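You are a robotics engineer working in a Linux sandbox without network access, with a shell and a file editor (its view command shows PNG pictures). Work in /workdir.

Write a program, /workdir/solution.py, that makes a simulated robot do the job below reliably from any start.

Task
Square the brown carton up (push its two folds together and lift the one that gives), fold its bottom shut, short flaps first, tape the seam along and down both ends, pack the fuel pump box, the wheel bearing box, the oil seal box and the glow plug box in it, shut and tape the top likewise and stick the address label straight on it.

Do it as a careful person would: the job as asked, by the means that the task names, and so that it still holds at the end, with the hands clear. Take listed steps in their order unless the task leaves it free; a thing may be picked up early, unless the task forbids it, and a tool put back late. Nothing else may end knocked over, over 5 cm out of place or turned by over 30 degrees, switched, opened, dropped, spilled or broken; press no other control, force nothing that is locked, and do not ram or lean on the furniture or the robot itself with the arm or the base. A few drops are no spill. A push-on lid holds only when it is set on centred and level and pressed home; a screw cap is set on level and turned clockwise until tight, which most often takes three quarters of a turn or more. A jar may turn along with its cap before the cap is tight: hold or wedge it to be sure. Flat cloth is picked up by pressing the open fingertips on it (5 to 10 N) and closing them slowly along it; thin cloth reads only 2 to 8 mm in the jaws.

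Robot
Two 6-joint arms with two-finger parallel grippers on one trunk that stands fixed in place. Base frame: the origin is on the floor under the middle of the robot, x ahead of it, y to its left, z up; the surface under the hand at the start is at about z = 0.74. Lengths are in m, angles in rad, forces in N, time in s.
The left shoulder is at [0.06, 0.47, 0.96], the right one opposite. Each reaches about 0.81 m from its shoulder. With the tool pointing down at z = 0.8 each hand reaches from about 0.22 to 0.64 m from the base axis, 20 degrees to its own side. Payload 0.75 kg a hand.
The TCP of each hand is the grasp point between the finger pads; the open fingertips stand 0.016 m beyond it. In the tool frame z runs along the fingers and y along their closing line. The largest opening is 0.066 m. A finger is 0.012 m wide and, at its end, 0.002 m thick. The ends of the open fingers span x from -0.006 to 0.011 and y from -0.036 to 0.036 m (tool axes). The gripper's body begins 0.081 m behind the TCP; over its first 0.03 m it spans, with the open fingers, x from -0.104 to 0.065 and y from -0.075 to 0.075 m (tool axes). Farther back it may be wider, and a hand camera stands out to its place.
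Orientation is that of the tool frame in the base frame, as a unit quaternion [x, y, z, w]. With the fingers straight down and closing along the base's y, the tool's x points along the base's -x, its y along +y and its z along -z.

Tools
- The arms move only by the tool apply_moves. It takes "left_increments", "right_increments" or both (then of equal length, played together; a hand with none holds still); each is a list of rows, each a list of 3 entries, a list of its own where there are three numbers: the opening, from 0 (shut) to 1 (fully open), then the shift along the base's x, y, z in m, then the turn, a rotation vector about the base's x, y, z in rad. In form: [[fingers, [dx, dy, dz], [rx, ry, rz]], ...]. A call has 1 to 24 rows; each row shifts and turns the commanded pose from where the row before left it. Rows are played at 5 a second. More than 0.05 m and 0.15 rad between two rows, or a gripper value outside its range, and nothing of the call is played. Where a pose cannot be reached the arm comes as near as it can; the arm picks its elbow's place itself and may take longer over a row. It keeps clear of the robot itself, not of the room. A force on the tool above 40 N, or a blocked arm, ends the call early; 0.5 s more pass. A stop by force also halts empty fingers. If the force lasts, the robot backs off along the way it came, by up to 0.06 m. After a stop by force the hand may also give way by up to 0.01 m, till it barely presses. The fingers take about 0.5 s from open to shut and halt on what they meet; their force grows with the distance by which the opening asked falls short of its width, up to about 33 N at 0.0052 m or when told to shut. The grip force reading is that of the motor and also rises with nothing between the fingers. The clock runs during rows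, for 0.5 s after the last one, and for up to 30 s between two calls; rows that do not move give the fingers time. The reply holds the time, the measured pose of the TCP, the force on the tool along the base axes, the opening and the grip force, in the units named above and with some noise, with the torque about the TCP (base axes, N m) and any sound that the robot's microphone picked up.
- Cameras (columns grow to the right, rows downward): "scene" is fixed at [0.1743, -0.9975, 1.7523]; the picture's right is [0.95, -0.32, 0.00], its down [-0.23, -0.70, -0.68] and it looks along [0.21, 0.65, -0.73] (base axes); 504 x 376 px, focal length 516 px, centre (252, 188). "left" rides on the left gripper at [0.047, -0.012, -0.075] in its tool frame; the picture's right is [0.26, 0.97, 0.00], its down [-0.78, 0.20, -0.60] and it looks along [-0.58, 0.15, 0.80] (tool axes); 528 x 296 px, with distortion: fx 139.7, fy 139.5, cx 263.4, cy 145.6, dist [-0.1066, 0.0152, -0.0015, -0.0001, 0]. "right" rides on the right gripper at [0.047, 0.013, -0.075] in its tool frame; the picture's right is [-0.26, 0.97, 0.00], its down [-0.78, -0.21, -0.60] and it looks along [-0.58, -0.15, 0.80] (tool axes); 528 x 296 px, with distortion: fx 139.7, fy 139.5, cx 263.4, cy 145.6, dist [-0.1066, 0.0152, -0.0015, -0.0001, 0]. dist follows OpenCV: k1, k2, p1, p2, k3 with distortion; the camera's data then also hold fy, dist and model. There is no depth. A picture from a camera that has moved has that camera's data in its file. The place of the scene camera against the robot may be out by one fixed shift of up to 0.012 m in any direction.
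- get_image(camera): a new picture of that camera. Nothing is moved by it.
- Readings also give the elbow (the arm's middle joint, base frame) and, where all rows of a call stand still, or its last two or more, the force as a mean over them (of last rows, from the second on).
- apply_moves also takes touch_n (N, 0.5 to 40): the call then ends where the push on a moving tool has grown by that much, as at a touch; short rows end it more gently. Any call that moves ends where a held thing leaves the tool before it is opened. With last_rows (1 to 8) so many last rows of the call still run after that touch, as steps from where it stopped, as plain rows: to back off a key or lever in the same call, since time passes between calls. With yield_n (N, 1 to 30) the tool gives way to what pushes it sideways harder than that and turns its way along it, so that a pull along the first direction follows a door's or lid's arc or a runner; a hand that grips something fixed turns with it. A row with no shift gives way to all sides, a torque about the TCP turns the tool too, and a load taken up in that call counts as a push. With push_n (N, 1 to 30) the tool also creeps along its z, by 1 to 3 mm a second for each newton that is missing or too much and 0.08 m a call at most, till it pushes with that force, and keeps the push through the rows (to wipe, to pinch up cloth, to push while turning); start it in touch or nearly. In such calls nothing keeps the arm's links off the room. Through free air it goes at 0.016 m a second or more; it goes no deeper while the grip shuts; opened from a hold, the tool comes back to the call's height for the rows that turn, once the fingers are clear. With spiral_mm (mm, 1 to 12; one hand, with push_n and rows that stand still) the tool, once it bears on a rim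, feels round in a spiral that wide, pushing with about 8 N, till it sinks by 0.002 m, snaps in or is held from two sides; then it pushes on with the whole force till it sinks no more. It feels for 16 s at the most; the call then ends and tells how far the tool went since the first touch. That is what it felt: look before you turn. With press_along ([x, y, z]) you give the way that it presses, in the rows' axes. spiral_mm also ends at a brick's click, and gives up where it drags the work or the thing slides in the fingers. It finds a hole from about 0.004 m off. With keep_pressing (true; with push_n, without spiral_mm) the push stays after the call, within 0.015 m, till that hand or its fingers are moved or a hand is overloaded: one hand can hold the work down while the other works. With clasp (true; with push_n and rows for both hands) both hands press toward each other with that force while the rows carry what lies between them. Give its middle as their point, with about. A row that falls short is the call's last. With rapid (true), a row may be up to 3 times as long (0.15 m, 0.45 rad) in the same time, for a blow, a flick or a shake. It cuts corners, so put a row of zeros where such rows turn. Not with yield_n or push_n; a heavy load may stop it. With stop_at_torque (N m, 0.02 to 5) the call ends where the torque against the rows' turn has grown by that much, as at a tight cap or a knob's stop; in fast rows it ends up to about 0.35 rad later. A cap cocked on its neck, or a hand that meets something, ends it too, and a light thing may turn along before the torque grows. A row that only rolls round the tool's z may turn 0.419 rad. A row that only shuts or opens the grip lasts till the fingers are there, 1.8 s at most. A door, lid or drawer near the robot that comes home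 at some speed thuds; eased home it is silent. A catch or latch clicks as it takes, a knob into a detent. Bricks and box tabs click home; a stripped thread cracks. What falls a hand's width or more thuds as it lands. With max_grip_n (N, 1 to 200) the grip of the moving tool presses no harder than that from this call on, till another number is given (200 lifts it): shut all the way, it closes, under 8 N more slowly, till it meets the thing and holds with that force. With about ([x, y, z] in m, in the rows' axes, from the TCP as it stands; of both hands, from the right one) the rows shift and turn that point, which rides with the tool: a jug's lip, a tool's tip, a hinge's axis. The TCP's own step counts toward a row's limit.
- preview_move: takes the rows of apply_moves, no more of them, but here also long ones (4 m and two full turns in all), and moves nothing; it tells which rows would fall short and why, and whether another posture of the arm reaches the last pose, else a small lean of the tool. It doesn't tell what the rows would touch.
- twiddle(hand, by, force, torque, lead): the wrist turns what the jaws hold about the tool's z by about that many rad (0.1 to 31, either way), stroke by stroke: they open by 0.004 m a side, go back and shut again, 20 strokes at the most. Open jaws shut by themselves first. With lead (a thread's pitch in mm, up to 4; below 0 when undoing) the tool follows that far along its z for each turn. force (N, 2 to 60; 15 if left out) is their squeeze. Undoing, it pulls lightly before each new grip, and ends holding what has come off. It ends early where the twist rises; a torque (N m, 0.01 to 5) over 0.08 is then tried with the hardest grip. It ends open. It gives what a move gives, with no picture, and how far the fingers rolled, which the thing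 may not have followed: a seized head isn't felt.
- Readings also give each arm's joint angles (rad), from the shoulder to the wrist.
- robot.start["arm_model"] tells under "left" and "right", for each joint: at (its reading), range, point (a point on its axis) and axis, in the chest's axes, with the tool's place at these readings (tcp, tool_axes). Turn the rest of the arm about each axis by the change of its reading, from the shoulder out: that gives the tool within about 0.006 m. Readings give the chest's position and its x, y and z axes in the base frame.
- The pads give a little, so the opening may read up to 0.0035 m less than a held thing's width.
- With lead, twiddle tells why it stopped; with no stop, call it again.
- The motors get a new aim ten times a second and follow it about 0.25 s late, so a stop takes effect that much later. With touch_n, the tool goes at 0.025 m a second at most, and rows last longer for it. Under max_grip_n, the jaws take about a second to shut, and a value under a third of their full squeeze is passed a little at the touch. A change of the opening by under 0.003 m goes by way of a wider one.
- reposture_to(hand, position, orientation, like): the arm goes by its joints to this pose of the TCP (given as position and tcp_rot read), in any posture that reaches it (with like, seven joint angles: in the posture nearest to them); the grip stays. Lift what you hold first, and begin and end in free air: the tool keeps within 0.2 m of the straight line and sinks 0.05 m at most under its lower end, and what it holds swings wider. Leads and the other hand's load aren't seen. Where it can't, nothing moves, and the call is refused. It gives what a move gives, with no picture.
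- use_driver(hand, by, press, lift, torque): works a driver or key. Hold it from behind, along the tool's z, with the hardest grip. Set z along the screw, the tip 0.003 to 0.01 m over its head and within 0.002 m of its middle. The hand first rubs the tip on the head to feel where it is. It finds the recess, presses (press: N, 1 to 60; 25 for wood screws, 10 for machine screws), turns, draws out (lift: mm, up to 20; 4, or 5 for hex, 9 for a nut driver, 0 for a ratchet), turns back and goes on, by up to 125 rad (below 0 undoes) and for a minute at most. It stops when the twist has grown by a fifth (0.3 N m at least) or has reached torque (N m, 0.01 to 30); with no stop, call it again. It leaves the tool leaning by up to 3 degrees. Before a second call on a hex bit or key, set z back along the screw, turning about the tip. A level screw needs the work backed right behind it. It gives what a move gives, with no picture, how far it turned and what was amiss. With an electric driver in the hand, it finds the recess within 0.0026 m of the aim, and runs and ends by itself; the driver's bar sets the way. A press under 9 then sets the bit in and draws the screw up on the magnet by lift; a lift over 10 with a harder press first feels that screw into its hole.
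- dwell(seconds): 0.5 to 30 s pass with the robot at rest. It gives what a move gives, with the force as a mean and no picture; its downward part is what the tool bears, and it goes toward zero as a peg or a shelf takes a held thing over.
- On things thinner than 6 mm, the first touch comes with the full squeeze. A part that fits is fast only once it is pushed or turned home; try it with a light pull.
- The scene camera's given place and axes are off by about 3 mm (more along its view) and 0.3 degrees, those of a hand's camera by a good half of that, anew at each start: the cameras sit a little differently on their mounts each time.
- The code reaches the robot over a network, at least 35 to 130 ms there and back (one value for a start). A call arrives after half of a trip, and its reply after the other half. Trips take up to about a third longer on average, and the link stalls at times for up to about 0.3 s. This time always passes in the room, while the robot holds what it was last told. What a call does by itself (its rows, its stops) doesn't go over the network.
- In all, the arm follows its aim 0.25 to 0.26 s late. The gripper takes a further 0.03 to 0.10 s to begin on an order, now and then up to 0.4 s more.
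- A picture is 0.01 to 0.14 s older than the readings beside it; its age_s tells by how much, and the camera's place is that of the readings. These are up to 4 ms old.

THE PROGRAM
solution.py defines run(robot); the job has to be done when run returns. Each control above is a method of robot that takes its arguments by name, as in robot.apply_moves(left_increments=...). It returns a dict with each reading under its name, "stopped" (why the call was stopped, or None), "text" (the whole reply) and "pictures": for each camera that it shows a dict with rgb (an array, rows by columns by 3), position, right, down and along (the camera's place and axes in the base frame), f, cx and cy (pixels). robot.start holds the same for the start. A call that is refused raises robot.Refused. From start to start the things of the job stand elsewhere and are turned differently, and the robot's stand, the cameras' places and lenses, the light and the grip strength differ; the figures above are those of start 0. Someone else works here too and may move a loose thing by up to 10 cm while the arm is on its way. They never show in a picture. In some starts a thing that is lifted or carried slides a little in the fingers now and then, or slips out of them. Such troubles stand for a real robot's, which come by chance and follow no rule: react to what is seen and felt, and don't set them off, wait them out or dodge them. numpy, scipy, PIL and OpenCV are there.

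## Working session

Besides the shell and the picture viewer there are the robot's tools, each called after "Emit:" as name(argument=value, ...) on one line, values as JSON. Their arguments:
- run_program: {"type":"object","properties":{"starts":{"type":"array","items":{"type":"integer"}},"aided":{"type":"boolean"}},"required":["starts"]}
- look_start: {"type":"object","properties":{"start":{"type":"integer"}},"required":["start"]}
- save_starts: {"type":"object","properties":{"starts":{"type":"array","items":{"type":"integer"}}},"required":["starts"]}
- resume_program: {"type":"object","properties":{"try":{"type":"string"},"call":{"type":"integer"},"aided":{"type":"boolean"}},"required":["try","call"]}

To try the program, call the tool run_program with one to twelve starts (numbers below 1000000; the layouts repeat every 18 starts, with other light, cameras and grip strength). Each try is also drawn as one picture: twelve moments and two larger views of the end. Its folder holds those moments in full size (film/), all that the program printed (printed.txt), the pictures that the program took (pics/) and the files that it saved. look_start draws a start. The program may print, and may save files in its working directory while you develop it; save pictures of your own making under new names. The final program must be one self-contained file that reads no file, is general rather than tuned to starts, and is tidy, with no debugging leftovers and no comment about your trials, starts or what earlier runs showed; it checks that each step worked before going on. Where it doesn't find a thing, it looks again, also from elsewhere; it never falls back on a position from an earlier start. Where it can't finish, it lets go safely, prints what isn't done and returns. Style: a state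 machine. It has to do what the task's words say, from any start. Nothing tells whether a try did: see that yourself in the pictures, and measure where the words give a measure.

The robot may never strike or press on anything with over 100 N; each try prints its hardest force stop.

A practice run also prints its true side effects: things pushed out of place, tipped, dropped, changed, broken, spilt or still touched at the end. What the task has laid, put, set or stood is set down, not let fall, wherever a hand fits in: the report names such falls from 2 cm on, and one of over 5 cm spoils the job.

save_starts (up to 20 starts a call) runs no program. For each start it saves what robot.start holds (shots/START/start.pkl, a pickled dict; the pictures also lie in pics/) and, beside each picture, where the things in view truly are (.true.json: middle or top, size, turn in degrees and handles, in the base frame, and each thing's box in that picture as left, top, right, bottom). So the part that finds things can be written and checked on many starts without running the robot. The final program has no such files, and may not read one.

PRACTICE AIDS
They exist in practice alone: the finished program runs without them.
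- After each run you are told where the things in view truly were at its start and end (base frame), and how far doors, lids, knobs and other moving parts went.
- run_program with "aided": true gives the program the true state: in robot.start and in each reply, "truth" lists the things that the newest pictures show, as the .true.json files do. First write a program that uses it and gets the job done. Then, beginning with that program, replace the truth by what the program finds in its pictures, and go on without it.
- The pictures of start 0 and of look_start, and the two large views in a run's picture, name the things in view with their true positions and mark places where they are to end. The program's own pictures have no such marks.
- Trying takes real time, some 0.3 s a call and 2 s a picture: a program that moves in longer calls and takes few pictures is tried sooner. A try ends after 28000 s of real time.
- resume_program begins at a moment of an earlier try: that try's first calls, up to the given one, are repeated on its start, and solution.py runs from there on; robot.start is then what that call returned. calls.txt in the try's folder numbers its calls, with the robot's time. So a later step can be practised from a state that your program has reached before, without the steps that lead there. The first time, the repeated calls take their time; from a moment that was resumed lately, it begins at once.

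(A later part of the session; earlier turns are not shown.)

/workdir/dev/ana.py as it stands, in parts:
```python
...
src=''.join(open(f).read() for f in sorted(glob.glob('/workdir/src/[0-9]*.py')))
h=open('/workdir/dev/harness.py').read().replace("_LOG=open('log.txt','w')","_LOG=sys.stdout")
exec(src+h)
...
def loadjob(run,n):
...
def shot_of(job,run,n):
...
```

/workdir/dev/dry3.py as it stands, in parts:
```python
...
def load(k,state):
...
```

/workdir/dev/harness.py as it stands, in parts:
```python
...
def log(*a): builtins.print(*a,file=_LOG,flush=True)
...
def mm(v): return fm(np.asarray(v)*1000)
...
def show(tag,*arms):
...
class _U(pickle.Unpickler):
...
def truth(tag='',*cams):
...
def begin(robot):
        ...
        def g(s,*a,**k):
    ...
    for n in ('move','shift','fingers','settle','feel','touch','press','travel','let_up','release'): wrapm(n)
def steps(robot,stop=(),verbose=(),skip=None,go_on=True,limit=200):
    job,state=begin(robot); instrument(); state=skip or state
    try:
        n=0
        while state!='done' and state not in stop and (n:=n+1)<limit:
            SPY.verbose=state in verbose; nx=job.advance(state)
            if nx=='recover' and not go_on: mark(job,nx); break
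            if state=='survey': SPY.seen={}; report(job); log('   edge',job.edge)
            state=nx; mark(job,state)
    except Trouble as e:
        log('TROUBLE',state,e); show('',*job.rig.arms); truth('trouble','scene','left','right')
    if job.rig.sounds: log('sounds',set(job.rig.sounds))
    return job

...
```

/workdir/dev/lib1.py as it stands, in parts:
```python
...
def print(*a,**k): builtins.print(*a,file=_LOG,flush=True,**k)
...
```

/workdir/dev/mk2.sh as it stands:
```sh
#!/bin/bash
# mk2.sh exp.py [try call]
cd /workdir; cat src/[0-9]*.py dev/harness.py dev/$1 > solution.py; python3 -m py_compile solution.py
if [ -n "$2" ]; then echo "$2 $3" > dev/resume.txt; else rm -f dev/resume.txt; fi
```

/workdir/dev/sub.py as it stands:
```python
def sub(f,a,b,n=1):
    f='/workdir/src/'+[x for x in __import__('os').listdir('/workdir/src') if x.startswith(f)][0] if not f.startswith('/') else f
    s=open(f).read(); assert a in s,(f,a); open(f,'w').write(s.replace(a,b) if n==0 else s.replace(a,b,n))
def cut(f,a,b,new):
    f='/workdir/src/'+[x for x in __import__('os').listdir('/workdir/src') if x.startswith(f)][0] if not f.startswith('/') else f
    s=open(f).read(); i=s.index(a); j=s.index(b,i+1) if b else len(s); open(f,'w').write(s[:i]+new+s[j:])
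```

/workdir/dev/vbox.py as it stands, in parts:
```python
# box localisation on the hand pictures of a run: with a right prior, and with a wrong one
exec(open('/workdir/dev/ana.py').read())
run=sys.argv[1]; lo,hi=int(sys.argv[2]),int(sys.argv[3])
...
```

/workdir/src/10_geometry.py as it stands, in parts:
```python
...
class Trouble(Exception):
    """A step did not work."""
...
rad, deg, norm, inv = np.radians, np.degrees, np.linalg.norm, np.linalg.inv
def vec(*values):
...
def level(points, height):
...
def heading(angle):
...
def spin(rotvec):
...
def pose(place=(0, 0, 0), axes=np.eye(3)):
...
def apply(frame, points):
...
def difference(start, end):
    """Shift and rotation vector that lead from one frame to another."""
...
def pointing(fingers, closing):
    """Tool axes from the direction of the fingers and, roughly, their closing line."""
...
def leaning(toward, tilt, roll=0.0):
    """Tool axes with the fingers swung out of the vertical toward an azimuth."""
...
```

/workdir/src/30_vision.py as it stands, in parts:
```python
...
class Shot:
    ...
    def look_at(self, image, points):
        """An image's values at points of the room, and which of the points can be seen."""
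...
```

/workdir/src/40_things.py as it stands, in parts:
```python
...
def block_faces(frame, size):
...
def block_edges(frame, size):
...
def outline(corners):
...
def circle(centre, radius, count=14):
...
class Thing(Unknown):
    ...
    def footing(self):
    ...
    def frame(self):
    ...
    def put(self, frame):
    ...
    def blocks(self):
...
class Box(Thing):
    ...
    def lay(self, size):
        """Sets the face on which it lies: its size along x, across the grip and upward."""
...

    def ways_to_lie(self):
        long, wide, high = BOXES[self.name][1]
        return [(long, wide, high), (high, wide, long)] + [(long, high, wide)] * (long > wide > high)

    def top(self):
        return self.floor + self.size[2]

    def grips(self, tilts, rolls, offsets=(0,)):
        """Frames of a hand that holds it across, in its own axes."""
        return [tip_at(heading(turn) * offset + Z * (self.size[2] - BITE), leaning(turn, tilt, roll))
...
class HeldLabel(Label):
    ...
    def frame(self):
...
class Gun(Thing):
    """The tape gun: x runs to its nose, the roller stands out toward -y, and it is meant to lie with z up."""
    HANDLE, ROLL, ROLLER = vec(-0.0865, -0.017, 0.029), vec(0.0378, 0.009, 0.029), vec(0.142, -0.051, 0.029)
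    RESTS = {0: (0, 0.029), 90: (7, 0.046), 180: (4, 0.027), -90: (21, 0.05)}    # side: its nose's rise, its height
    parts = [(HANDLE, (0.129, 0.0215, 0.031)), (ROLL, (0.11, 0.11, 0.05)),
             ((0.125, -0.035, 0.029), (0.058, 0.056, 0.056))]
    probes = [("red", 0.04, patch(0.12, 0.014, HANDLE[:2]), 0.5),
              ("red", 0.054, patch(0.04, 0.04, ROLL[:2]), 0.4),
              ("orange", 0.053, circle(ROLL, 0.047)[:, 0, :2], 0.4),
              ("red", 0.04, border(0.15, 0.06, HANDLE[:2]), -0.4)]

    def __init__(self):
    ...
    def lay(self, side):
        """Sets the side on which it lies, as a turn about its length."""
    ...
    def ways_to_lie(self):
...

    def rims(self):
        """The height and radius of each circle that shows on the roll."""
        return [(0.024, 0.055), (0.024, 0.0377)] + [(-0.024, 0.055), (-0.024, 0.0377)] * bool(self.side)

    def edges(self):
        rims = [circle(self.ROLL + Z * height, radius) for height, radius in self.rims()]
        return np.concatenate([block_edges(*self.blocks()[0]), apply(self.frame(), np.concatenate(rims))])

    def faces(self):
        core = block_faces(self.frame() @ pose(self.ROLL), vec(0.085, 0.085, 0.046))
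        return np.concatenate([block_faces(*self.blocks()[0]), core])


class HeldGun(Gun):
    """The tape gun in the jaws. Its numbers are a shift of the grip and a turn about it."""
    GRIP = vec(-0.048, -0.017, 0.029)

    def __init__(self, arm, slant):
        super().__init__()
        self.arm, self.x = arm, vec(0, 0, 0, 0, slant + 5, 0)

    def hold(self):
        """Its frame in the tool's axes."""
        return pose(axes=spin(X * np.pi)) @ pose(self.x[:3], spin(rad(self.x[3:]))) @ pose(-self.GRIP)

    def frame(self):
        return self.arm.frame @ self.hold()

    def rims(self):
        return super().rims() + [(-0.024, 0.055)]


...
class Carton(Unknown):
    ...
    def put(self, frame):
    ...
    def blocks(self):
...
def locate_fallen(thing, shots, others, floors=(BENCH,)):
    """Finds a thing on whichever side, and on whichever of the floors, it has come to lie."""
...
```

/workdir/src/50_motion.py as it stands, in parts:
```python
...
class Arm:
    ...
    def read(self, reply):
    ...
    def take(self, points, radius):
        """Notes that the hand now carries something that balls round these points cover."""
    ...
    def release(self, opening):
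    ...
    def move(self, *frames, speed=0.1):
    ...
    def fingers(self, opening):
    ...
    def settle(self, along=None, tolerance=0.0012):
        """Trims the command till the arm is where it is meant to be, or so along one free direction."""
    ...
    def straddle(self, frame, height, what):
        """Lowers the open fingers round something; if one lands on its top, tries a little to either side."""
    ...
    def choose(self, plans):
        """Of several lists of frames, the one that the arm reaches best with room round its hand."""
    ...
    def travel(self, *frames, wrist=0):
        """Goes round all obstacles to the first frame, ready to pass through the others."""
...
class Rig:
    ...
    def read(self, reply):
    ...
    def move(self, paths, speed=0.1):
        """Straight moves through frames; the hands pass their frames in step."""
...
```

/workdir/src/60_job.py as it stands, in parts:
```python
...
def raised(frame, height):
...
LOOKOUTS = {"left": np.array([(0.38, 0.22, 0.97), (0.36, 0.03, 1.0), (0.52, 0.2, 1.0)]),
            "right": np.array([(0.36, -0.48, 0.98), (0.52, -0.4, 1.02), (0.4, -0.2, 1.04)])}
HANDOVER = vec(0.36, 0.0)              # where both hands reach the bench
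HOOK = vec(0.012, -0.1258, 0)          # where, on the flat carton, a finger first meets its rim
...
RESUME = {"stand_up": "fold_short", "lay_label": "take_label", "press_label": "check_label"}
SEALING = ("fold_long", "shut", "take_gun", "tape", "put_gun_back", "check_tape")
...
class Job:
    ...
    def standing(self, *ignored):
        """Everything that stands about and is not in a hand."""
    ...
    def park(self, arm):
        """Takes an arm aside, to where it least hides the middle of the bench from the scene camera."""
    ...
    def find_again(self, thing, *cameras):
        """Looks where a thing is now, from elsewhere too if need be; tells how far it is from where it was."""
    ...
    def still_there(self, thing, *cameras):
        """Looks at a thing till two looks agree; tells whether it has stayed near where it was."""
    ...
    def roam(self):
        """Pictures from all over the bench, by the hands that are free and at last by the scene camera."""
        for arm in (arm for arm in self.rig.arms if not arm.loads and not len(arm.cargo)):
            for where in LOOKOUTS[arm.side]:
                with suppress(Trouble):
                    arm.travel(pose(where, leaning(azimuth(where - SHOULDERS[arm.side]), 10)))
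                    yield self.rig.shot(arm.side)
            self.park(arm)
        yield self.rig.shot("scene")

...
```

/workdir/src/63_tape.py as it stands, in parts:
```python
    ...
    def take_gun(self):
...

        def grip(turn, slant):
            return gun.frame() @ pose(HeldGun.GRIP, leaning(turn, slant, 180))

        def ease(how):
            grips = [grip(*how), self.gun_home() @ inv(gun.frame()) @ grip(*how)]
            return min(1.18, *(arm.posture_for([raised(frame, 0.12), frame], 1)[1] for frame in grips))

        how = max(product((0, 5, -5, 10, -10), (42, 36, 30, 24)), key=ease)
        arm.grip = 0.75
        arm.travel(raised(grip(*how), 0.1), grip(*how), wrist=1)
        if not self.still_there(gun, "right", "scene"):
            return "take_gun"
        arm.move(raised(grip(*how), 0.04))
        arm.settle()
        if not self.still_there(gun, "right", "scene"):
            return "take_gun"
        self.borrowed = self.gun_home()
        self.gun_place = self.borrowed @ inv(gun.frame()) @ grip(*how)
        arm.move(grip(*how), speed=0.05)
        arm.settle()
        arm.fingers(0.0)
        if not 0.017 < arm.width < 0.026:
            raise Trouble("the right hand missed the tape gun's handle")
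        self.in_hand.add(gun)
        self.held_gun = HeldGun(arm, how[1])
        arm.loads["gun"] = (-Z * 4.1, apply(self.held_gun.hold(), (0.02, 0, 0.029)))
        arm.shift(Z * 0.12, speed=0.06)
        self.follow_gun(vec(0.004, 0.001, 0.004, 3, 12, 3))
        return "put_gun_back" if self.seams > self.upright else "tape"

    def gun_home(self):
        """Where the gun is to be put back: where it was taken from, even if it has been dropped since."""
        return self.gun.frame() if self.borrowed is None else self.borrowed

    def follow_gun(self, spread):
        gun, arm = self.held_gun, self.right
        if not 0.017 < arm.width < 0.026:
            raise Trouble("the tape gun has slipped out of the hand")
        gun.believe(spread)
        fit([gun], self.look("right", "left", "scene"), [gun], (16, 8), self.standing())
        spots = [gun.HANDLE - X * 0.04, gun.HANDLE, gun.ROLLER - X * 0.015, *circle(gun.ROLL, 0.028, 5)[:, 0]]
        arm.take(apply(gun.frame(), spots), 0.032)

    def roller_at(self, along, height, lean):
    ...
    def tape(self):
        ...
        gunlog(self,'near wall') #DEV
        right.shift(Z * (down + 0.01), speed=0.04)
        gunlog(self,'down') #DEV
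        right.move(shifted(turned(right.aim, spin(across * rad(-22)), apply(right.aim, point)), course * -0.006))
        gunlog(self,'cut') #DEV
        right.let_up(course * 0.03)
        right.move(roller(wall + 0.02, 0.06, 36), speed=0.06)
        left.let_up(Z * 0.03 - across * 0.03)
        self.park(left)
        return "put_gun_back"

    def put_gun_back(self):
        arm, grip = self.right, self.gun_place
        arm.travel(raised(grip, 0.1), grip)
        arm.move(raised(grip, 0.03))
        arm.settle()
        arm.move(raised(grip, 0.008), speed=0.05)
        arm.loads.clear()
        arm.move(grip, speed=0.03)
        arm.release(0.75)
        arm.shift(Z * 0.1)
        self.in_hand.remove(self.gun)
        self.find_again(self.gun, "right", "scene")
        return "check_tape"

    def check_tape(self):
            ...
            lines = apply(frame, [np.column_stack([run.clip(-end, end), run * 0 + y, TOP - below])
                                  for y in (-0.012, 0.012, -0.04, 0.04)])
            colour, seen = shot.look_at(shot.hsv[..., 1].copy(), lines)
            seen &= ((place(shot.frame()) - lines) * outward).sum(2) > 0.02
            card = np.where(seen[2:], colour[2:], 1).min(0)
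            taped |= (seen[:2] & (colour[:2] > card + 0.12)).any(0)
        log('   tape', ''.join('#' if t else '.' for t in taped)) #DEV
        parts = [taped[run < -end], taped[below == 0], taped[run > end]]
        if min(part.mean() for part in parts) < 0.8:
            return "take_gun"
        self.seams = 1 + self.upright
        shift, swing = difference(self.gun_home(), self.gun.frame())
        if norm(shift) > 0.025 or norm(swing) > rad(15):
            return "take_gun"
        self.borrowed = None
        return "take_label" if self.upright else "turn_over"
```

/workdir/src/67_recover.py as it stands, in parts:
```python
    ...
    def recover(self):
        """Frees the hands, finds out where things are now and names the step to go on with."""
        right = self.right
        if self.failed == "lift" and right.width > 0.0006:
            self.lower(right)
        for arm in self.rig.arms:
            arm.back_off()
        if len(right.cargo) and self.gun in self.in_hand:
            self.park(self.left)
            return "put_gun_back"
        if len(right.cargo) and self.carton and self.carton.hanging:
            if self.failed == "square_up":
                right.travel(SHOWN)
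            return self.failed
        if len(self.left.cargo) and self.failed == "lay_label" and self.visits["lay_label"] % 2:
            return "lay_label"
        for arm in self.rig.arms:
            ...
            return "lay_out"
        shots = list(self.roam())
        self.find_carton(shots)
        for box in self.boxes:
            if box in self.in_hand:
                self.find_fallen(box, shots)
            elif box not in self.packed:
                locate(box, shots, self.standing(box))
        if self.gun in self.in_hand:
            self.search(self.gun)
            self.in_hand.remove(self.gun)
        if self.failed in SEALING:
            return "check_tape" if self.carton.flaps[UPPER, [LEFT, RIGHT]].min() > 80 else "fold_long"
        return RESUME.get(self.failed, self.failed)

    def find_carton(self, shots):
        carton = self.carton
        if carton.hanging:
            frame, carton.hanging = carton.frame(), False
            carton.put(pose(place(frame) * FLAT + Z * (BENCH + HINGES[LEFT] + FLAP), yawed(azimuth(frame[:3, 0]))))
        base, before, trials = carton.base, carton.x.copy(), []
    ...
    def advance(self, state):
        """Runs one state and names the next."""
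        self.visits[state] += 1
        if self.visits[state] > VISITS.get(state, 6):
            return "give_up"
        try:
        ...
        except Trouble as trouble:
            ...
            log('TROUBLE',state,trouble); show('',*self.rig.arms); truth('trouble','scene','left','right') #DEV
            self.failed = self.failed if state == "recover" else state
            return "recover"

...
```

View /workdir/v/g.png

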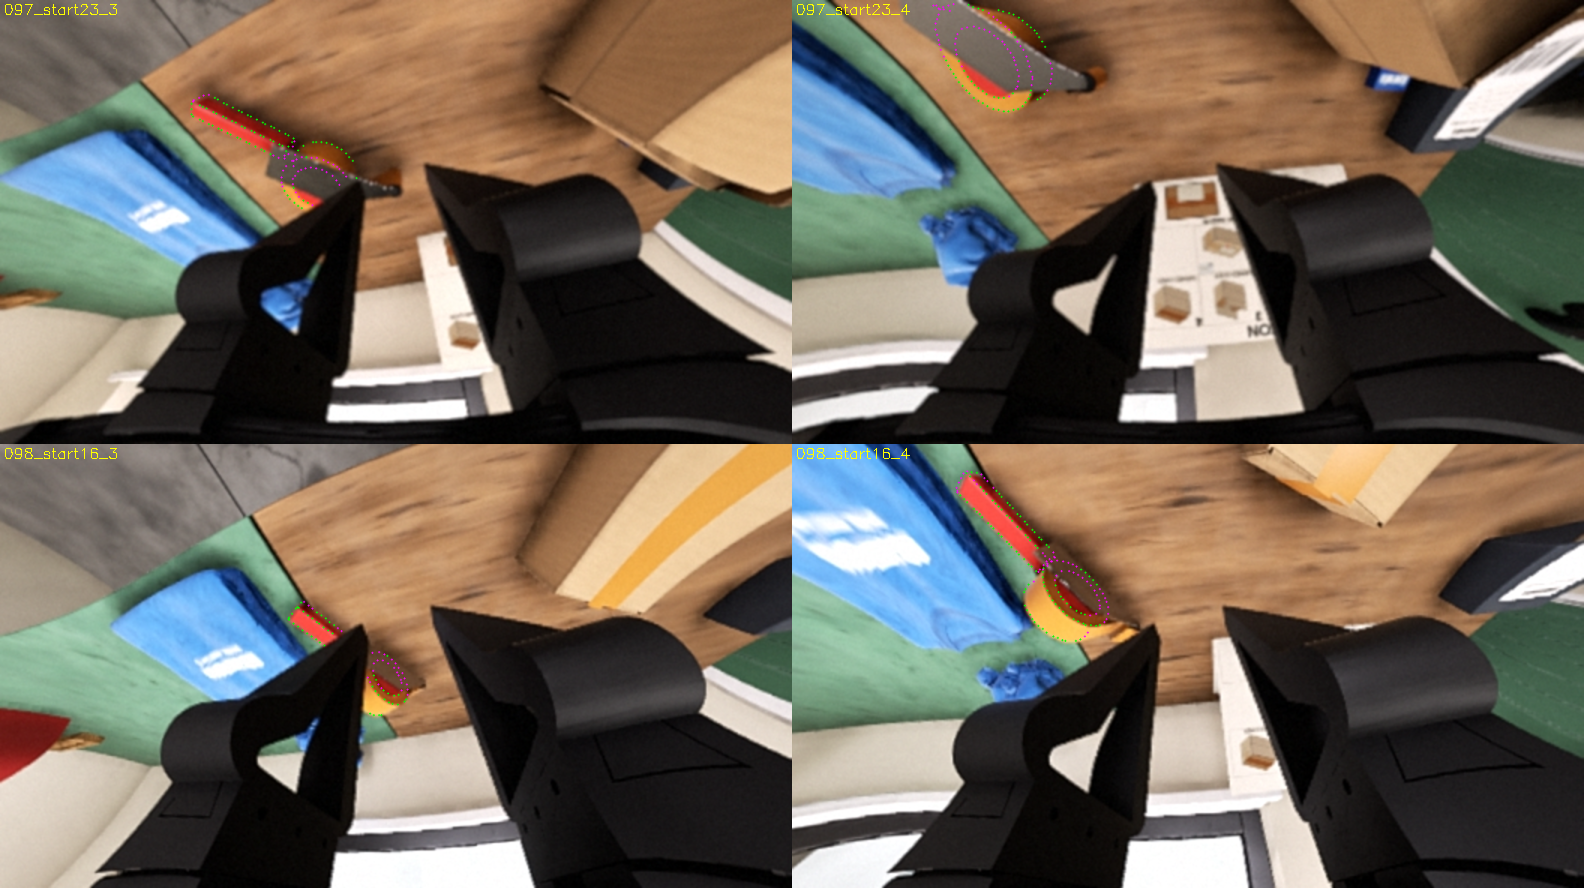

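```bash
cd /workdir; cat > /tmp/a.py <<'E'
exec(open('/workdir/dev/ana.py').read())
ims=[]
for run,n,ps,use in (('097_start23',298,[312,314,316,319,321,323,325],(3,4)),('098_start16',983,[999, 1001, 1003, 1006, 1008, 1010, 1012],(4,6))):
    job=loadjob(run,n); shots=[shot_of(job,run,k) for k in ps]
    locate_fallen(job.gun,shots,job.standing(job.gun))
    x,y=np.meshgrid(np.arange(-0.16,0.18,0.0005),np.arange(0.08,-0.08,-0.0005))
    for i in use:
        im=shots[i].look_at(shots[i].rgb,apply(job.gun.frame(),np.dstack([x,y,x*0])))[0][...,::-1].copy()
        for gx in range(-150,180,50): cv2.line(im,((gx+160)*2,0),((gx+160)*2,10),(255,255,255)); cv2.putText(im,str(gx),((gx+160)*2-10,24),0,0.4,(255,255,255))
        for gx in range(-150,180,25):
            for gy in range(-75,80,25): cv2.circle(im,((gx+160)*2,(80-gy)*2),1,(255,255,0) if gy else (0,255,255),-1)
        ims.append(im)
cv2.imwrite('v/g.png',np.vstack([np.hstack(ims[:2]),np.hstack(ims[2:])]))
E
python3 /tmp/a.py >/dev/null
```

```text
(no output)
```

View /workdir/v/g.png

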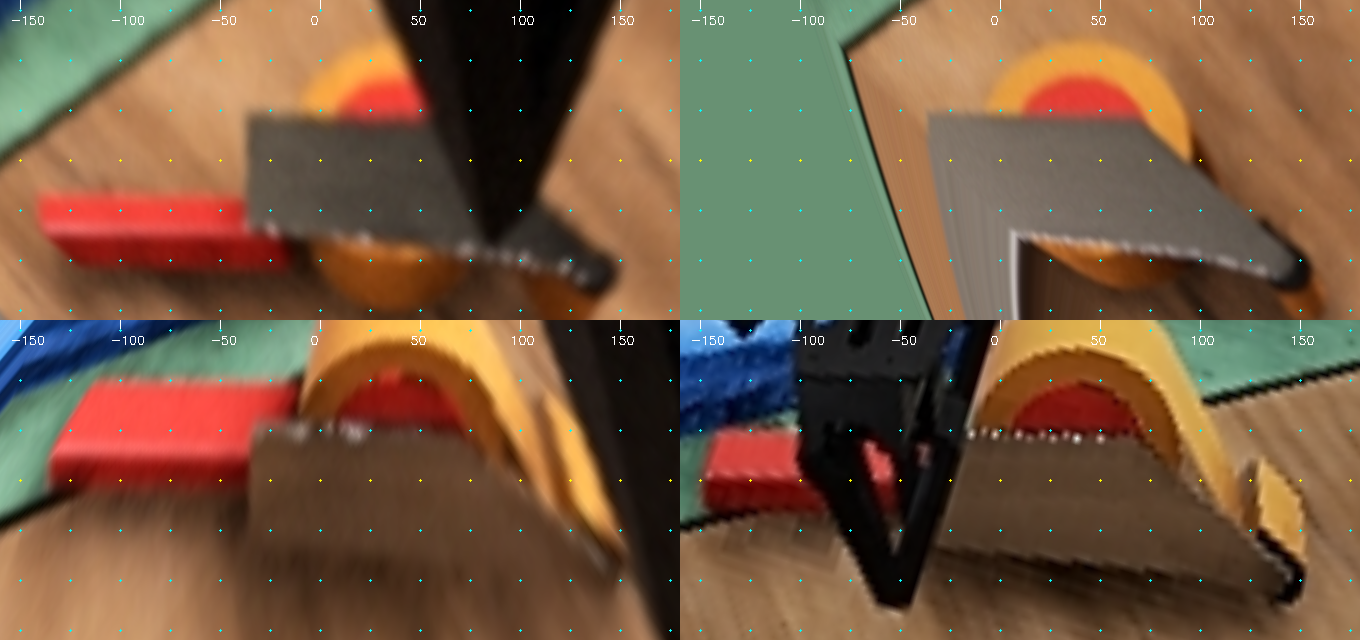

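```bash
cd /workdir; cat > /tmp/e.py <<'E'
exec(open('/workdir/dev/sub.py').read())
cut('40','    def rims(self):\n        """The height','class HeldGun','''    def rims(self):
        """The height and radius of each circle that shows on the roll."""
        return [(0.024, 0.055), (0.024, 0.0377)] + [(-0.024, 0.055)] * bool(self.side)

    def edges(self):
        lines = [circle(self.ROLL + Z * height, radius) for height, radius in self.rims()]
        lines += [outline(self.PLATE)] * bool(self.side)
        return np.concatenate([block_edges(*self.blocks()[0]), apply(self.frame(), np.concatenate(lines))])

    def faces(self):
        solids = [self.blocks()[0], (self.frame() @ pose(self.ROLL), vec(0.085, 0.085, 0.046))]
        solids += [(self.frame() @ pose((0.027, -0.007, 0.002)), vec(0.126, 0.058, 0.001))] * bool(self.side)
        return np.concatenate([block_faces(*solid) for solid in solids])


''')
sub('40','''    RESTS = {''','''    PLATE = level([(-0.036, 0.023), (0.07, 0.021), (0.15, -0.048), (0.14, -0.06), (-0.036, -0.034)], 0.0)
    RESTS = {''')
E
python3 /tmp/e.py
cat > /tmp/a.py <<'E'
exec(open('/workdir/dev/ana.py').read())
for run,n,ps in (('097_start23',298,[312,314,316,319,321,323,325]),('098_start16',983,None),('098_start6',None,None),('095_start27',None,None)):
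    ks=sorted(int(os.path.basename(f)[1:5]) for f in glob.glob(f'runs/{run}/p[0-9]*.pkl'))
    if n is None: n=int(re.findall(r'=== recover at call (\d+)',open(f'runs/{run}/log.txt').read())[0])
    ps=ps or [k for k in ks if k>n][:7]
    job=loadjob(run,n); shots=[shot_of(job,run,k) for k in ps]
    print(locate_fallen(job.gun,shots,job.standing(job.gun)),job.gun.side,mm(apply(job.gun.frame(),Z*0.029)),mm(apply(job.gun.frame(),Gun.HANDLE-X*0.007)))
E
python3 /tmp/a.py
```

```text
   fallen tape gun 0 0.74 0.24 (458,-642) 10.333504291833536
   fallen tape gun 90 0.74 0.27 (458,-642) 10.333504291833536
   fallen tape gun 180 0.74 0.54 (426,-643) 40.41057882776342
   fallen tape gun -90 0.74 0.28 (426,-643) 40.41057882776342
True 180 (426,-643,767) (344,-691,760)
   fallen tape gun 0 0.74 0.28 (519,-494) 10.371759962546575
   fallen tape gun 90 0.74 0.52 (562,-596) 26.28148060547307
   fallen tape gun 180 0.74 0.33 (562,-596) 26.28148060547307
   fallen tape gun -90 0.74 0.33 (561,-597) 23.945711363448254
True 90 (562,-596,786) (480,-636,758)
   fallen tape gun 0 0.74 0.60 (534,-568) 4.589319298446958
   fallen tape gun 90 0.74 0.30 (534,-568) 4.589319298446958
   fallen tape gun 180 0.74 0.33 (534,-568) 4.589319298446958
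   fallen tape gun -90 0.74 0.31 (534,-568) 4.589319298446958
True 0 (534,-568,769) (442,-592,769)
   fallen tape gun 0 0.74 0.59 (422,-612) 26.7101277167078
   fallen tape gun 90 0.74 0.32 (422,-612) 26.7101277167078
   fallen tape gun 180 0.74 0.36 (434,-616) 41.013072686865
   fallen tape gun -90 0.74 0.33 (434,-616) 41.013072686865
True 0 (422,-612,769) (346,-669,769)
```

```bash
cd /workdir; cat > /tmp/e.py <<'E'
exec(open('/workdir/dev/sub.py').read())
sub('40','''    def ways_to_lie(self):
        return list(self.RESTS)
''','''    def ways_to_lie(self):
        return list(self.RESTS)

    def weigh_on(self, arm, frame):
        """Notes that a hand carries it, and where it is."""
        spots = [self.HANDLE - X * 0.04, self.HANDLE, self.ROLLER - X * 0.015, *circle(self.ROLL, 0.028, 5)[:, 0]]
        arm.take(apply(frame, spots), 0.032)
        arm.loads["gun"] = (-Z * 4.1, apply(inv(arm.frame) @ frame, (0.02, 0, 0.029)))
''')
sub('63','''        arm.fingers(0.0)
        if not 0.017 < arm.width < 0.026:
            raise Trouble("the right hand missed the tape gun's handle")
        self.in_hand.add(gun)
        self.held_gun = HeldGun(arm, how[1])
        arm.loads["gun"] = (-Z * 4.1, apply(self.held_gun.hold(), (0.02, 0, 0.029)))
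        arm.shift''','''        self.held_gun = HeldGun(arm, how[1])
        self.grasp_gun(arm, self.held_gun.frame())
        arm.shift''')
sub('63','''    def gun_home(self):''','''    def grasp_gun(self, arm, frame):
        arm.fingers(0.0)
        if not 0.017 < arm.width < 0.034:
            raise Trouble(f"the {arm.side} hand missed the tape gun's handle")
        self.in_hand.add(self.gun)
        self.gun.weigh_on(arm, frame)

    def turn_gun(self):
        """Brings a fallen gun onto its proper side: the left hand turns it by the tail for the right one."""
        gun, left, right = self.gun, self.left, self.right
        held = pose(Gun.HANDLE + X * 0.02)
        lying = held @ pose(axes=spin(X * rad(-gun.side)))

        def pick(roll):
            grip = gun.frame() @ lying @ pose(axes=leaning(0, 0, roll))
            return [raised(grip, 0.12), raised(grip, 0.004)]

        def tails(start, turn):
            return [hung @ pose(X * -0.065, spin(X * rad(angle)) @ pointing(X, Z))
                    for angle in np.linspace(start, start + turn, 5)]

        above, grip = right.choose([pick(0), pick(180)])
        right.grip, left.grip = 0.85, 0.85
        right.travel(above, grip, wrist=1)
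        if not self.still_there(gun, "right", "scene"):
            return "turn_gun"
        hand = inv(gun.frame() @ lying) @ raised(grip, -0.004)
        right.straddle(raised(gun.frame() @ lying @ hand, 0.004), 0.04, "the tape gun's handle")
        self.grasp_gun(right, gun.frame())
        right.shift(Z * 0.12, speed=0.06)
        hangs = [pose(where, leaning(-60, 20, roll) @ pointing(X, -Y)) for where, roll in product(HANGERS, (0, 30, -30))]
        hung = right.choose([[hang @ hand, hang @ hand @ pose(Z * -0.07)] for hang in hangs])[0] @ inv(hand)
        right.travel(hung @ hand)
        right.settle()
        turns = [(start, turn) for start in (0, 180) for turn in (-gun.side, 360 - gun.side) if turn < 200]
        way = left.choose([[tails(*how)[0] @ pose(Z * -0.07), *tails(*how)] for how in turns])
        left.travel(*way)
        left.move(way[1], speed=0.05)
        left.settle()
        show('tail',left,right); truth('tail','scene','left','right') #DEV
        self.grasp_gun(left, hung @ inv(lying))
        right.release(1.0)
        self.rig.move({left: [left.aim], right: [right.aim @ pose(Z * -0.07)]})
        left.move(*way[2:])
        left.settle()
        show('turned',left,right); truth('turned','scene','left','right') #DEV
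        right.move(hung @ hand, speed=0.05)
        right.settle()
        self.grasp_gun(right, hung @ inv(held))
        left.release(0.85)
        self.rig.move({left: [left.aim @ pose(Z * -0.07)], right: [right.aim]})
        self.park(left)
        self.gun_place = self.borrowed @ held @ hand
        gun.lay(0)
        return "put_gun_back"

    def gun_home(self):''')
sub('63','''        spots = [gun.HANDLE - X * 0.04, gun.HANDLE, gun.ROLLER - X * 0.015, *circle(gun.ROLL, 0.028, 5)[:, 0]]
        arm.take(apply(gun.frame(), spots), 0.032)
''','''        gun.weigh_on(arm, gun.frame())
''')
sub('63','''        self.park(left)
        return "put_gun_back"

    def put_gun_back''','''        self.seams = 1 + self.upright
        self.park(left)
        return "put_gun_back"

    def put_gun_back''')
sub('63','''        self.find_again(self.gun, "right", "scene")
        return "check_tape"''','''        self.gun.put(self.borrowed)
        self.find_again(self.gun, "right", "scene")
        return "check_tape" if self.seams > self.upright else "recover"''')
cut('63','        if min(part.mean() for part in parts) < 0.8:','        self.borrowed = None','''        if min(part.mean() for part in parts) < 0.8:
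            self.seams = int(self.upright)
            return "take_gun" if parts[1].mean() > 0.3 else "fold_long"
        shift, swing = difference(self.gun_home(), self.gun.frame())
        if norm(shift) > 0.025 or norm(swing) > rad(15) or not self.gun.found:
            if self.gun.found and not self.gun.side and self.visits["check_tape"] < 5:
                return "take_gun"
            print("Not done: put the tape gun back")
''')
sub('63','''        how = max(product((0, 5, -5, 10, -10)''','''        if gun.side or not gun.found:
            raise Trouble("the tape gun does not lie ready")
        how = max(product((0, 5, -5, 10, -10)''')
sub('67','''        if len(right.cargo) and self.gun in self.in_hand:
''','''        if len(right.cargo) and self.gun in self.in_hand and not self.gun.side:
''')
cut('67','        if self.gun in self.in_hand:\n            self.search','        return RESUME','''        if self.failed in SEALING:
            self.in_hand.discard(self.gun)
            self.gun.found = locate_fallen(self.gun, shots, self.standing(self.gun))
            if not self.gun.found and self.seams < 2:
                raise Trouble("the tape gun is not in sight")
            if self.gun.found and self.gun.side and self.visits["turn_gun"] < 4:
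                return "turn_gun"
            return "check_tape" if self.seams > self.upright else "fold_long"
''')
sub('67','self.failed = self.failed if state == "recover" else state','self.failed = self.failed if state in ("recover", "turn_gun") else state')
sub('60','HANDOVER = vec(0.36, 0.0) ','HANGERS = [(0.35, 0.09, 1.06), (0.38, 0.14, 1.08), (0.33, 0.15, 1.1)]        # where both hands reach the gun in the air\nHANDOVER = vec(0.36, 0.0) ')
sub('60','''        for arm in (arm for arm in self.rig.arms if not arm.loads and not len(arm.cargo)):
            for where in LOOKOUTS[arm.side]:
''','''        self.visits["roam"] += 1
        for arm in (arm for arm in self.rig.arms if not arm.loads and not len(arm.cargo)):
            arm.grip = 1.0
            for where in LOOKOUTS[arm.side] + heading(137 * self.visits["roam"]) * 0.03:
''')
E
python3 /tmp/e.py; cat dev/dryall.sh; ls dev; sed -n 1,60p dev/dry.py
```

```text
#!/bin/bash
cd /workdir; python3 dev/dry2.py $V 0 1 2 3 4 5 6 7 8 > /tmp/d1.txt 2>&1 & python3 dev/dry2.py $V 9 10 11 12 13 14 15 16 17 > /tmp/d2.txt 2>&1; wait; cat /tmp/d1.txt /tmp/d2.txt > /tmp/d.txt
python3 - "$1" <<'PY'
import re,sys
out=''
for l in open('/tmp/d.txt'):
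    if ' edge ' in l: out+='\n'+l.split()[0]+':'
    elif re.search(sys.argv[1]+'|!!|Error',l): out+=' '+re.sub(r' rows \d+.*| at \(.*','',l.strip())+' |'
print(out)
PY
a1.py
ana.py
brief.py
cam.py
dry.py
dry2.py
dry3.py
dryall.sh
drypatch.py
e1.py
e2.py
e3.py
e4.py
e5.py
e6.py
e7.py
e8.py
f1.py
f2.py
f3.py
final.sh
g1.py
g2.py
g3.py
g4.py
g5.py
g6.py
g7.py
harness.py
kin.py
last.sh
layouts.py
lib0.py
lib1.py
mk.sh
mk2.sh
moved.py
off.py
offl.py
pnp.py
s1.py
s2.py
s3.py
show.sh
shown.sh
sub.py
t1.py
tile.py
track.py
unwrap.py
vbox.py
vis0.py
world.pkl
x1.py
x2.py
x3.py
x4.py
x5.py
"""kinematic dry run of solution.py: python dry.py START"""
import sys,os,pickle,numpy as np
sys.path.insert(0,'/workdir'); os.makedirs('/tmp/dry',exist_ok=True); os.chdir('/tmp/dry')
import solution as S
class Fake:
    class Refused(Exception): pass
    def __init__(s,k):
        s.start=pickle.load(open(f'/workdir/shots/{k}/start.pkl','rb'))
        s.q={h:S.six(s.start[h+'_joint angles']) for h in('left','right')}
        s.c={h:list(S.fk(h,s.q[h])) for h in s.q}; s.g={h:1.0 for h in s.q}; s.n=0
    def rep(s):
        r={'stopped':None,'text':'time_s','pictures':{},'truth':[]}
        for h in s.q:
            p,R=s.c[h]; r[h+'_position']=p.tolist(); r[h+'_tcp_rot']=S.Rot.from_matrix(R).as_quat().tolist()
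            low=(p+R[:,2]*0.016)[2]-abs(R[2,1])*0.033*s.g[h]
            r[h+'_contact_force']=r[h+'_mean force']=[0,0,max(0,0.742-low)*1600]; r[h+'_gripper_width']=0.066*s.g[h]; r[h+'_finger_force']=0; r[h+'_torque']=[0,0,0]
            r[h+'_joint angles']=np.insert(s.q[h],2,0).tolist()
        return r
    def apply_moves(s,**kw):
        s.n+=1
        for h in s.q:
            rows=kw.get(h+'_increments') or []
            assert len(rows)<=24
            for g,d,r in rows:
                assert np.linalg.norm(d)<=0.05 and np.linalg.norm(r)<=0.15,(d,r)
                s.c[h]=[s.c[h][0]+d,S.mat(r)@s.c[h][1]]; s.g[h]=g
                q=S.ik_near(h,*s.c[h],s.q[h])
                if q is None or S.margin(q)<0: print('call',s.n,h,'FALLS SHORT',np.round(s.c[h][0],3),None if q is None else np.round(q,2)); break
                s.q[h]=q
        return s.rep()
    def reposture_to(s,hand,position,orientation,like):
        s.n+=1; s.q[hand]=S.six(like); s.c[hand]=list(S.fk(hand,s.q[hand])); return s.rep()
    def get_image(s,camera): s.n+=1; return s.rep()
    def dwell(s,seconds): s.n+=1; return s.rep()
f=Fake(int(sys.argv[1])); S.run(f); print('calls',f.n); os.system("grep -E 'PATH|NO IK| J ' log.txt | head -20")
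```

```bash
cd /workdir; cat > /tmp/e.py <<'E'
exec(open('/workdir/dev/sub.py').read())
sub('63','''        hangs = [pose(where, leaning(-60, 20, roll) @ pointing(X, -Y)) for where, roll in product(HANGERS, (0, 30, -30))]
''','''        hangs = [pose(where, leaning(-60, 20, roll) @ pointing(-X, Y)) for where in HANGERS for roll in (0, 30, -30)]
''')
sub('63','return self.gun.frame() if self.borrowed is None','return self.gun.footing() if self.borrowed is None')
sub('63','''        hand = inv(gun.frame() @ lying) @ raised(grip, -0.004)
        right.straddle(raised(gun.frame() @ lying @ hand, 0.004), 0.04, "the tape gun's handle")
''','''        self.borrowed = self.gun_home()
        right.straddle(raised(gun.frame() @ lying @ hand, 0.003), 0.04, "the tape gun's handle")
''')
cut('63','        def pick(roll):','        def tails','')
sub('63','''        above, grip = right.choose([pick(0), pick(180)])
        right.grip, left.grip = 0.85, 0.85
        right.travel(above, grip, wrist=1)
''','''        grip, = right.choose([[gun.frame() @ lying @ pose(axes=leaning(0, 0, roll))] for roll in (0, 180)])
        hand, right.grip, left.grip = inv(gun.frame() @ lying) @ grip, 0.85, 0.85
        right.travel(raised(grip, 0.12), grip, wrist=1)
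''')
sub('/workdir/dev/harness.py','def steps(robot,stop=(),verbose=(),skip=None,go_on=True,limit=200):\n    job,state=begin(robot);','def steps(robot,stop=(),verbose=(),skip=None,go_on=True,limit=200,setup={}):\n    job,state=begin(robot); job.__dict__.update(setup);')
E
python3 /tmp/e.py; echo "def run(robot): steps(robot,stop=('take_label',),verbose=('turn_gun','put_gun_back'),setup={'seams':2},limit=8)" > dev/x6.py; dev/mk2.sh x6.py 098_start16 920; cat dev/dry2.py | head -70
```

```text
"""kinematic dry run: python dry2.py layouts... ; perfect tracking, no vision"""
import glob,json,pickle,sys,time,os,traceback
exec(''.join(open(f).read() for f in sorted(glob.glob('/workdir/src/[0-9]*.py'))))
_o=open('/workdir/dev/offl.py').read().split('\n'); exec('\n'.join(_o[2:]))
WORLD=pickle.load(open('/workdir/dev/world.pkl','rb')) if os.path.exists('/workdir/dev/world.pkl') else {}
class St: pass
def note(rig,arms):
    for a in arms:
        a.read_q=a.aim_q.copy(); a.width=max(a.grip*OPENING,getattr(a,'fakew',0.0024))
        St.lee[a.side]=min(St.lee[a.side],leeway(a.aim_q))
    b=[a.balls(a.aim_q) for a in rig.arms]
    e=[x[:42] for x in b] if St.state in('square_up','turn_over','stand_up') else b
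    St.gap=min(St.gap,(norm(e[0][:,None,:3]-e[1][:,:3],axis=2)-e[0][:,None,3]-e[1][:,3]).min())
    if St.state in('square_up','stand_up'): b=e
    d=distance_to([STAND]); St.stand=min(St.stand,min((d(x[:,:3])-x[:,3]).min() for x in b))
    j=St.job; ts=[t for t in j.standing() if t is not j.carton and t is not j.flat and t not in j.packed and t is not getattr(j,'target',None)]
    for t in ts:
        d=distance_to(t.blocks()); g=min((d(x[:,:3])-x[:,3]).min() for x in b)
        if g<St.th[0]: St.th=(g,t.name[:4])
def play(s,joints):
    for qs in zip(*joints.values()):
        for a,q in zip(joints,qs): a.aim_q=np.array(q)
        note(s,joints); St.rows+=1
Rig.play=play; Rig.send=lambda s,c:None
def rep(s,q): s.aim_q=q; s.read_q=q.copy(); St.rep+=1
Arm.reposture=rep; Arm.settle=lambda *a,**k:None
def feel(s,d,limit,*a,**k): s.shift(d*limit*0.45); return True
Arm.feel=feel
Job.follow=lambda *a,**k:None; Job.find_again=lambda *a,**k:0.0; Job.look=lambda *a:[]
if os.path.exists('/workdir/dev/drypatch.py'): exec(open('/workdir/dev/drypatch.py').read())
def dry(k,verbose):
    st=pickle.load(open(f'/workdir/shots/{k}/start.pkl','rb')); job=St.job=Job(Fake(st)); th=truth_of(k); job.rig.robot.dwell=lambda **k:st
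    job.eye=np.array(st['pictures']['scene']['position']); job.left_end=0.2; job.edge=bench_edge([job.rig.shot('scene',st['pictures']['scene'])])
    for t in job.things:
        x=true_x(t,th); x=WORLD.get(k,{}).get(t.name) if x is None else x
        t.found=True; t.x=np.array(x if x is not None else (0.5,-0.55,8) if t is job.gun else (0.79,-0.2,-90),float)
    for a in job.rig.arms: a.aim_q=a.read_q=a.posture_for([pose((0.36,-0.27*SIDES[a.side],1.03),leaning(0,10))])[0]
    state='lay_out'; out=f'{k} edge {job.edge:.3f}: '; n=0
    while hasattr(job,state) and n<60:
        St.lee={'left':9,'right':9}; St.gap=St.stand=9; St.th=(9,''); St.rep=St.rows=0; St.state=state; n+=1
        try: nx=getattr(job,state)()
        except Trouble as e: print(getattr(St,"hops","")); St.hops=""; out+=f'\n   !! {state}: {e} line {[f.lineno for f in traceback.extract_tb(e.__traceback__)][1]}'; break
        if verbose or min(St.lee.values())<0.08 or St.gap<0.012 or St.stand<0.0 or St.th[0]<0.008:
            out+=f"\n   {state}: lee {min(St.lee['left'],1):.2f} {min(St.lee['right'],1):.2f} arms {min(St.gap,1)*1000:.0f} stand {min(St.stand,1)*1000:.0f} {St.th[1]} {min(St.th[0],1)*1000:.0f} rep {St.rep} rows {St.rows}"
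        if nx=='fold_short' and state=='stand_up': out+=f' at {mm(place(job.carton.frame())[:2])} flat {mm(job.flat.x[:2])}'
        state=nx
    print(out,flush=True)
if __name__=='__main__':
    v='-v' in sys.argv
    for k in [int(a) for a in sys.argv[1:] if a!='-v'] or range(18): dry(k,v)
```

Emit:
resume_program(try="098_start16", call=920, aided=true)

```text
start 16: the program ran to its end; ended at 1446 s after 157 calls; force stops 0; side effects: none; picture: runs/099_start16/film.png
truly, at the start (base frame, m): brown carton middle [0.475, -0.077, 0.742], turned -90.0 degrees; fuel pump box middle [0.494, 0.179, 0.76], turned -130.0 degrees; brown carton inside top [0.43, -0.077, 0.818], turned -90.0 degrees; wheel bearing box middle [0.329, 0.095, 0.752], turned 90.0 degrees; oil seal box middle [0.417, 0.077, 0.756], turned -160.0 degrees; glow plug box middle [0.358, 0.207, 0.754], turned -109.0 degrees; address label middle [0.61, 0.183, 0.815], turned -90.0 degrees; brown carton front bottom flap middle [0.386, -0.077, 0.742], turned to 0.0 degrees (shut 90.0, open 0.0); brown carton left bottom flap middle [0.39, -0.042, 0.748], turned to 0.0 degrees (shut 90.0, open 0.0); brown carton back bottom flap middle [0.386, -0.227, 0.751], turned to 0.0 degrees (shut 90.0, open 0.0); brown carton left wall middle [0.475, -0.042, 0.748], turned to 2.0 degrees (shut 90.0, open 0.0); brown carton back wall middle [0.475, -0.227, 0.751], turned to 178.0 degrees (shut 90.0, open 0.0); label feeder middle [0.636, 0.183, 0.777], turned -90.0 degrees; brown carton left top flap middle [0.56, -0.042, 0.748], turned to 0.0 degrees (shut 90.0, open 0.0); brown carton front top flap middle [0.564, -0.077, 0.742], turned to 0.0 degrees (shut 90.0, open 0.0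); brown carton back top flap middle [0.564, -0.227, 0.751], turned to 0.0 degrees (shut 90.0, open 0.0)
truly, at the end (base frame, m): brown carton middle [0.428, -0.133, 0.792], turned -27.0 degrees; address label middle [0.61, 0.183, 0.815], turned -90.0 degrees; brown carton left top flap middle [0.331, -0.169, 0.839], turned to 89.8 degrees (shut 90.0, open 0.0); brown carton left wall middle [0.296, -0.153, 0.792], turned to 87.5 degrees (shut 90.0, open 0.0); brown carton front top flap middle [0.41, -0.167, 0.843], turned to 89.9 degrees (shut 90.0, open 0.0); brown carton back top flap middle [0.382, -0.239, 0.843], turned to 90.1 degrees (shut 90.0, open 0.0); red tape gun middle [0.372, 0.129, 0.827], turned 73.0 degrees
truly, parts that move: brown carton front bottom flap turns from 90 (shut) to 0 (open) degrees: 0 at the start, -5.9 to 90.4 on the way, 90 at the end; brown carton left bottom flap turns from 90 (shut) to 0 (open) degrees: 0 at the start, 0 to 115.2 on the way, 89.7 at the end; brown carton back bottom flap turns from 90 (shut) to 0 (open) degrees: 0 at the start, -28.8 to 90.3 on the way, 90 at the end; brown carton left wall turns from 90 (shut) to 0 (open) degrees: 2 at the start, 2 to 135 on the way, 87.5 at the end; brown carton back wall turns from 90 (shut) to 0 (open) degrees: 178 at the start, 45 to 178 on the way, 92.5 at the end; brown carton left top flap turns from 90 (shut) to 0 (open) degrees: 0 at the start, -0.8 to 110.8 on the way, 89.8 at the end; brown carton front top flap turns from 90 (shut) to 0 (open) degrees: 0 at the start, -35.6 to 90.4 on the way, 89.9 at the end; brown carton back top flap turns from 90 (shut) to 0 (open) degrees: 0 at the start, -46.1 to 90.3 on the way, 90.1 at the end
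turn_gun: the left hand missed the tape gun's handle
Not done: put the tape gun back
```

```bash
cd /workdir; cut -c1-190 runs/099_start16/log.txt; cat > dev/pp.py <<'E'
"""pp.py run n... : tiles saved pictures, prints gun truth"""
import pickle,sys,cv2,numpy as np,os
run=sys.argv[1]; fs=[]
for n in map(int,sys.argv[2:]):
    c,pic,tr,rd=pickle.load(open(f'/workdir/runs/{run}/p{n:04d}.pkl','rb'))
    print(n,c,[(t['centre'],t['yaw'],t.get('tilt'),t.get('handles')) for t in tr or [] if 'gun' in t['name']])
    cv2.imwrite(f'/tmp/p{n}.png',np.asarray(pic['rgb'])[...,::-1]); fs.append(f'/tmp/p{n}.png')
os.system(f"python3 /workdir/dev/tile.py g {min(len(fs),3)} 1 "+' '.join(fs))
E
```

```text
  follow #950 no truth
  follow #950 no truth
   carton [87.4167439  88.98807832 89.42221179 87.28442003] 0.43 o(391,-195,792) az150 w(0.00,0.00,1.00) th93 U(78,86,75,82) L(90,90,90,90)
   fallen tape gun 0 0.74 0.28 (519,-494) 10.371759962546575
   fallen tape gun 90 0.74 0.53 (562,-596) 26.1061387418479
   fallen tape gun 180 0.74 0.33 (581,-625) 25.767612993663644
   fallen tape gun -90 0.74 0.27 (581,-625) 25.767612993663644
=== turn_gun at call 950 t=1280 cpu=9
    travel:448 #951 r (503,-626,879) e(-2,-1,-2) r(0,-0,-0) F(-2,2,-0) w56.0 lee0.78
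  again #953 tape gun moved 1 q0.57 at(563,-596)27 err(-8,0,-1)
    move:-297 #954 r (506,-627,803) e(0,-3,-1) r(0,-0,-0) F(1,-0,1) w56.0 lee0.64
    settle:-296 #958 r (508,-625,805) e(2,-0,1) r(-0,-0,0) F(2,-1,-2) w56.0 lee0.65
    move:-295 #959 r (505,-626,765) e(-0,-1,1) r(-0,-0,-0) F(0,-0,1) w56.0 lee0.57
   straddle the tape gun's handle 0 1.0
    settle:-292 #963 r (506,-626,764) e(0,-1,0) r(-0,-0,-0) F(3,-1,-2) w56.0 lee0.57
    fingers:430 #964 r (505,-626,765) e(-1,-1,1) r(-0,-0,-0) F(2,-1,1) w33.6 lee0.57
    shift:454 #965 r (505,-625,887) e(-1,-1,3) r(-0,-0,-0) F(0,0,-5) w33.8 lee0.79
    travel:457 #967 r (347,91,1058) e(-3,1,-2) r(-0,-0,0) F(-3,-2,-2) w33.6 lee0.60
    settle:458 #968 r (350,90,1060) e(-0,-0,-0) r(-0,0,0) F(-2,-4,-5) w33.6 lee0.60
    travel:461 #970 l (326,129,1186) e(-1,-1,-1) r(0,0,-0) F(-2,3,-3) w56.0 lee0.55
    move:462 #971 l (339,109,1119) e(0,-1,-2) r(0,0,0) F(2,0,1) w56.0 lee0.78
    settle:463 #975 l (338,109,1121) e(-1,0,-0) r(0,-0,-0) F(1,-2,-0) w56.0 lee0.78
tail #975 l (338,109,1121) e(-1,0,-0) r(0,-0,-0) F(1,-2,-0) w56.0 lee0.78
tail #975 r (351,90,1060) e(1,-0,-0) r(0,0,-0) F(-2,-2,-4) w33.6 lee0.60
   TRUTH tail #978 o(398,-198,792) az-29 w(0.00,-0.00,-1.00) th88 U(0,0,0,0) L(90,0,90,90)
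    fingers:430 #979 l (339,110,1122) e(-0,0,1) r(0,-0,-0) F(1,-1,-1) w0.0 lee0.78
TROUBLE turn_gun the left hand missed the tape gun's handle
 #979 l (339,110,1122) e(-0,0,1) r(0,-0,-0) F(1,-1,-1) w0.0 lee0.78
 #979 r (353,90,1061) e(3,-0,1) r(0,0,-0) F(-2,-2,-4) w33.6 lee0.60
   TRUTH trouble #982 o(398,-198,792) az-29 w(0.00,-0.00,-1.00) th88 U(0,0,0,0) L(90,0,90,90)
=== recover at call 982 t=1330 cpu=12
  follow #1070 no truth
  follow #1070 no truth
   carton [77.94162062 85.89678962 74.78647513 81.89254187] 0.47 o(389,-200,792) az152 w(0.00,0.00,1.00) th93 U(78,87,78,87) L(90,90,90,90)
   fallen tape gun 0 0.74 0.20 (563,-596) 26.67978869059587
   fallen tape gun 90 0.74 0.31 (563,-596) 26.67978869059587
   fallen tape gun 180 0.74 0.28 (563,-596) 26.67978869059587
   fallen tape gun -90 0.74 0.28 (563,-596) 26.67978869059587
=== check_tape at call 1070 t=1424 cpu=21
  follow #1077 o(396,-203,792) az153 w(-0.00,-0.00,1.00) th92 U(90,90,90,90) L(0,0,0,0) | q0.40 e(-5,2,0) r(-0,0,-1) th+2 U(0,0,-0,0)
   tape #################################################################
=== take_label at call 1077 t=1445 cpu=21
sounds {'snap', 'rip', 'thud'}
```

```bash
cd /workdir; python3 dev/pp.py 099_start16 976 977 978 980 981 982
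```

```text
976 scene [([0.367, 0.13, 0.987], 81.0, 99, [[0.356, 0.079, 1.067]])]
977 left [([0.367, 0.13, 0.987], 81.0, 99, [[0.356, 0.079, 1.067]])]
978 right [([0.367, 0.13, 0.987], 81.0, 99, [[0.356, 0.079, 1.067]])]
980 scene [([0.368, 0.13, 0.988], 81.0, 99, [[0.356, 0.079, 1.067]])]
981 left [([0.368, 0.13, 0.988], 81.0, 99, [[0.356, 0.079, 1.067]])]
982 right [([0.368, 0.13, 0.988], 81.0, 99, [[0.356, 0.079, 1.067]])]
```

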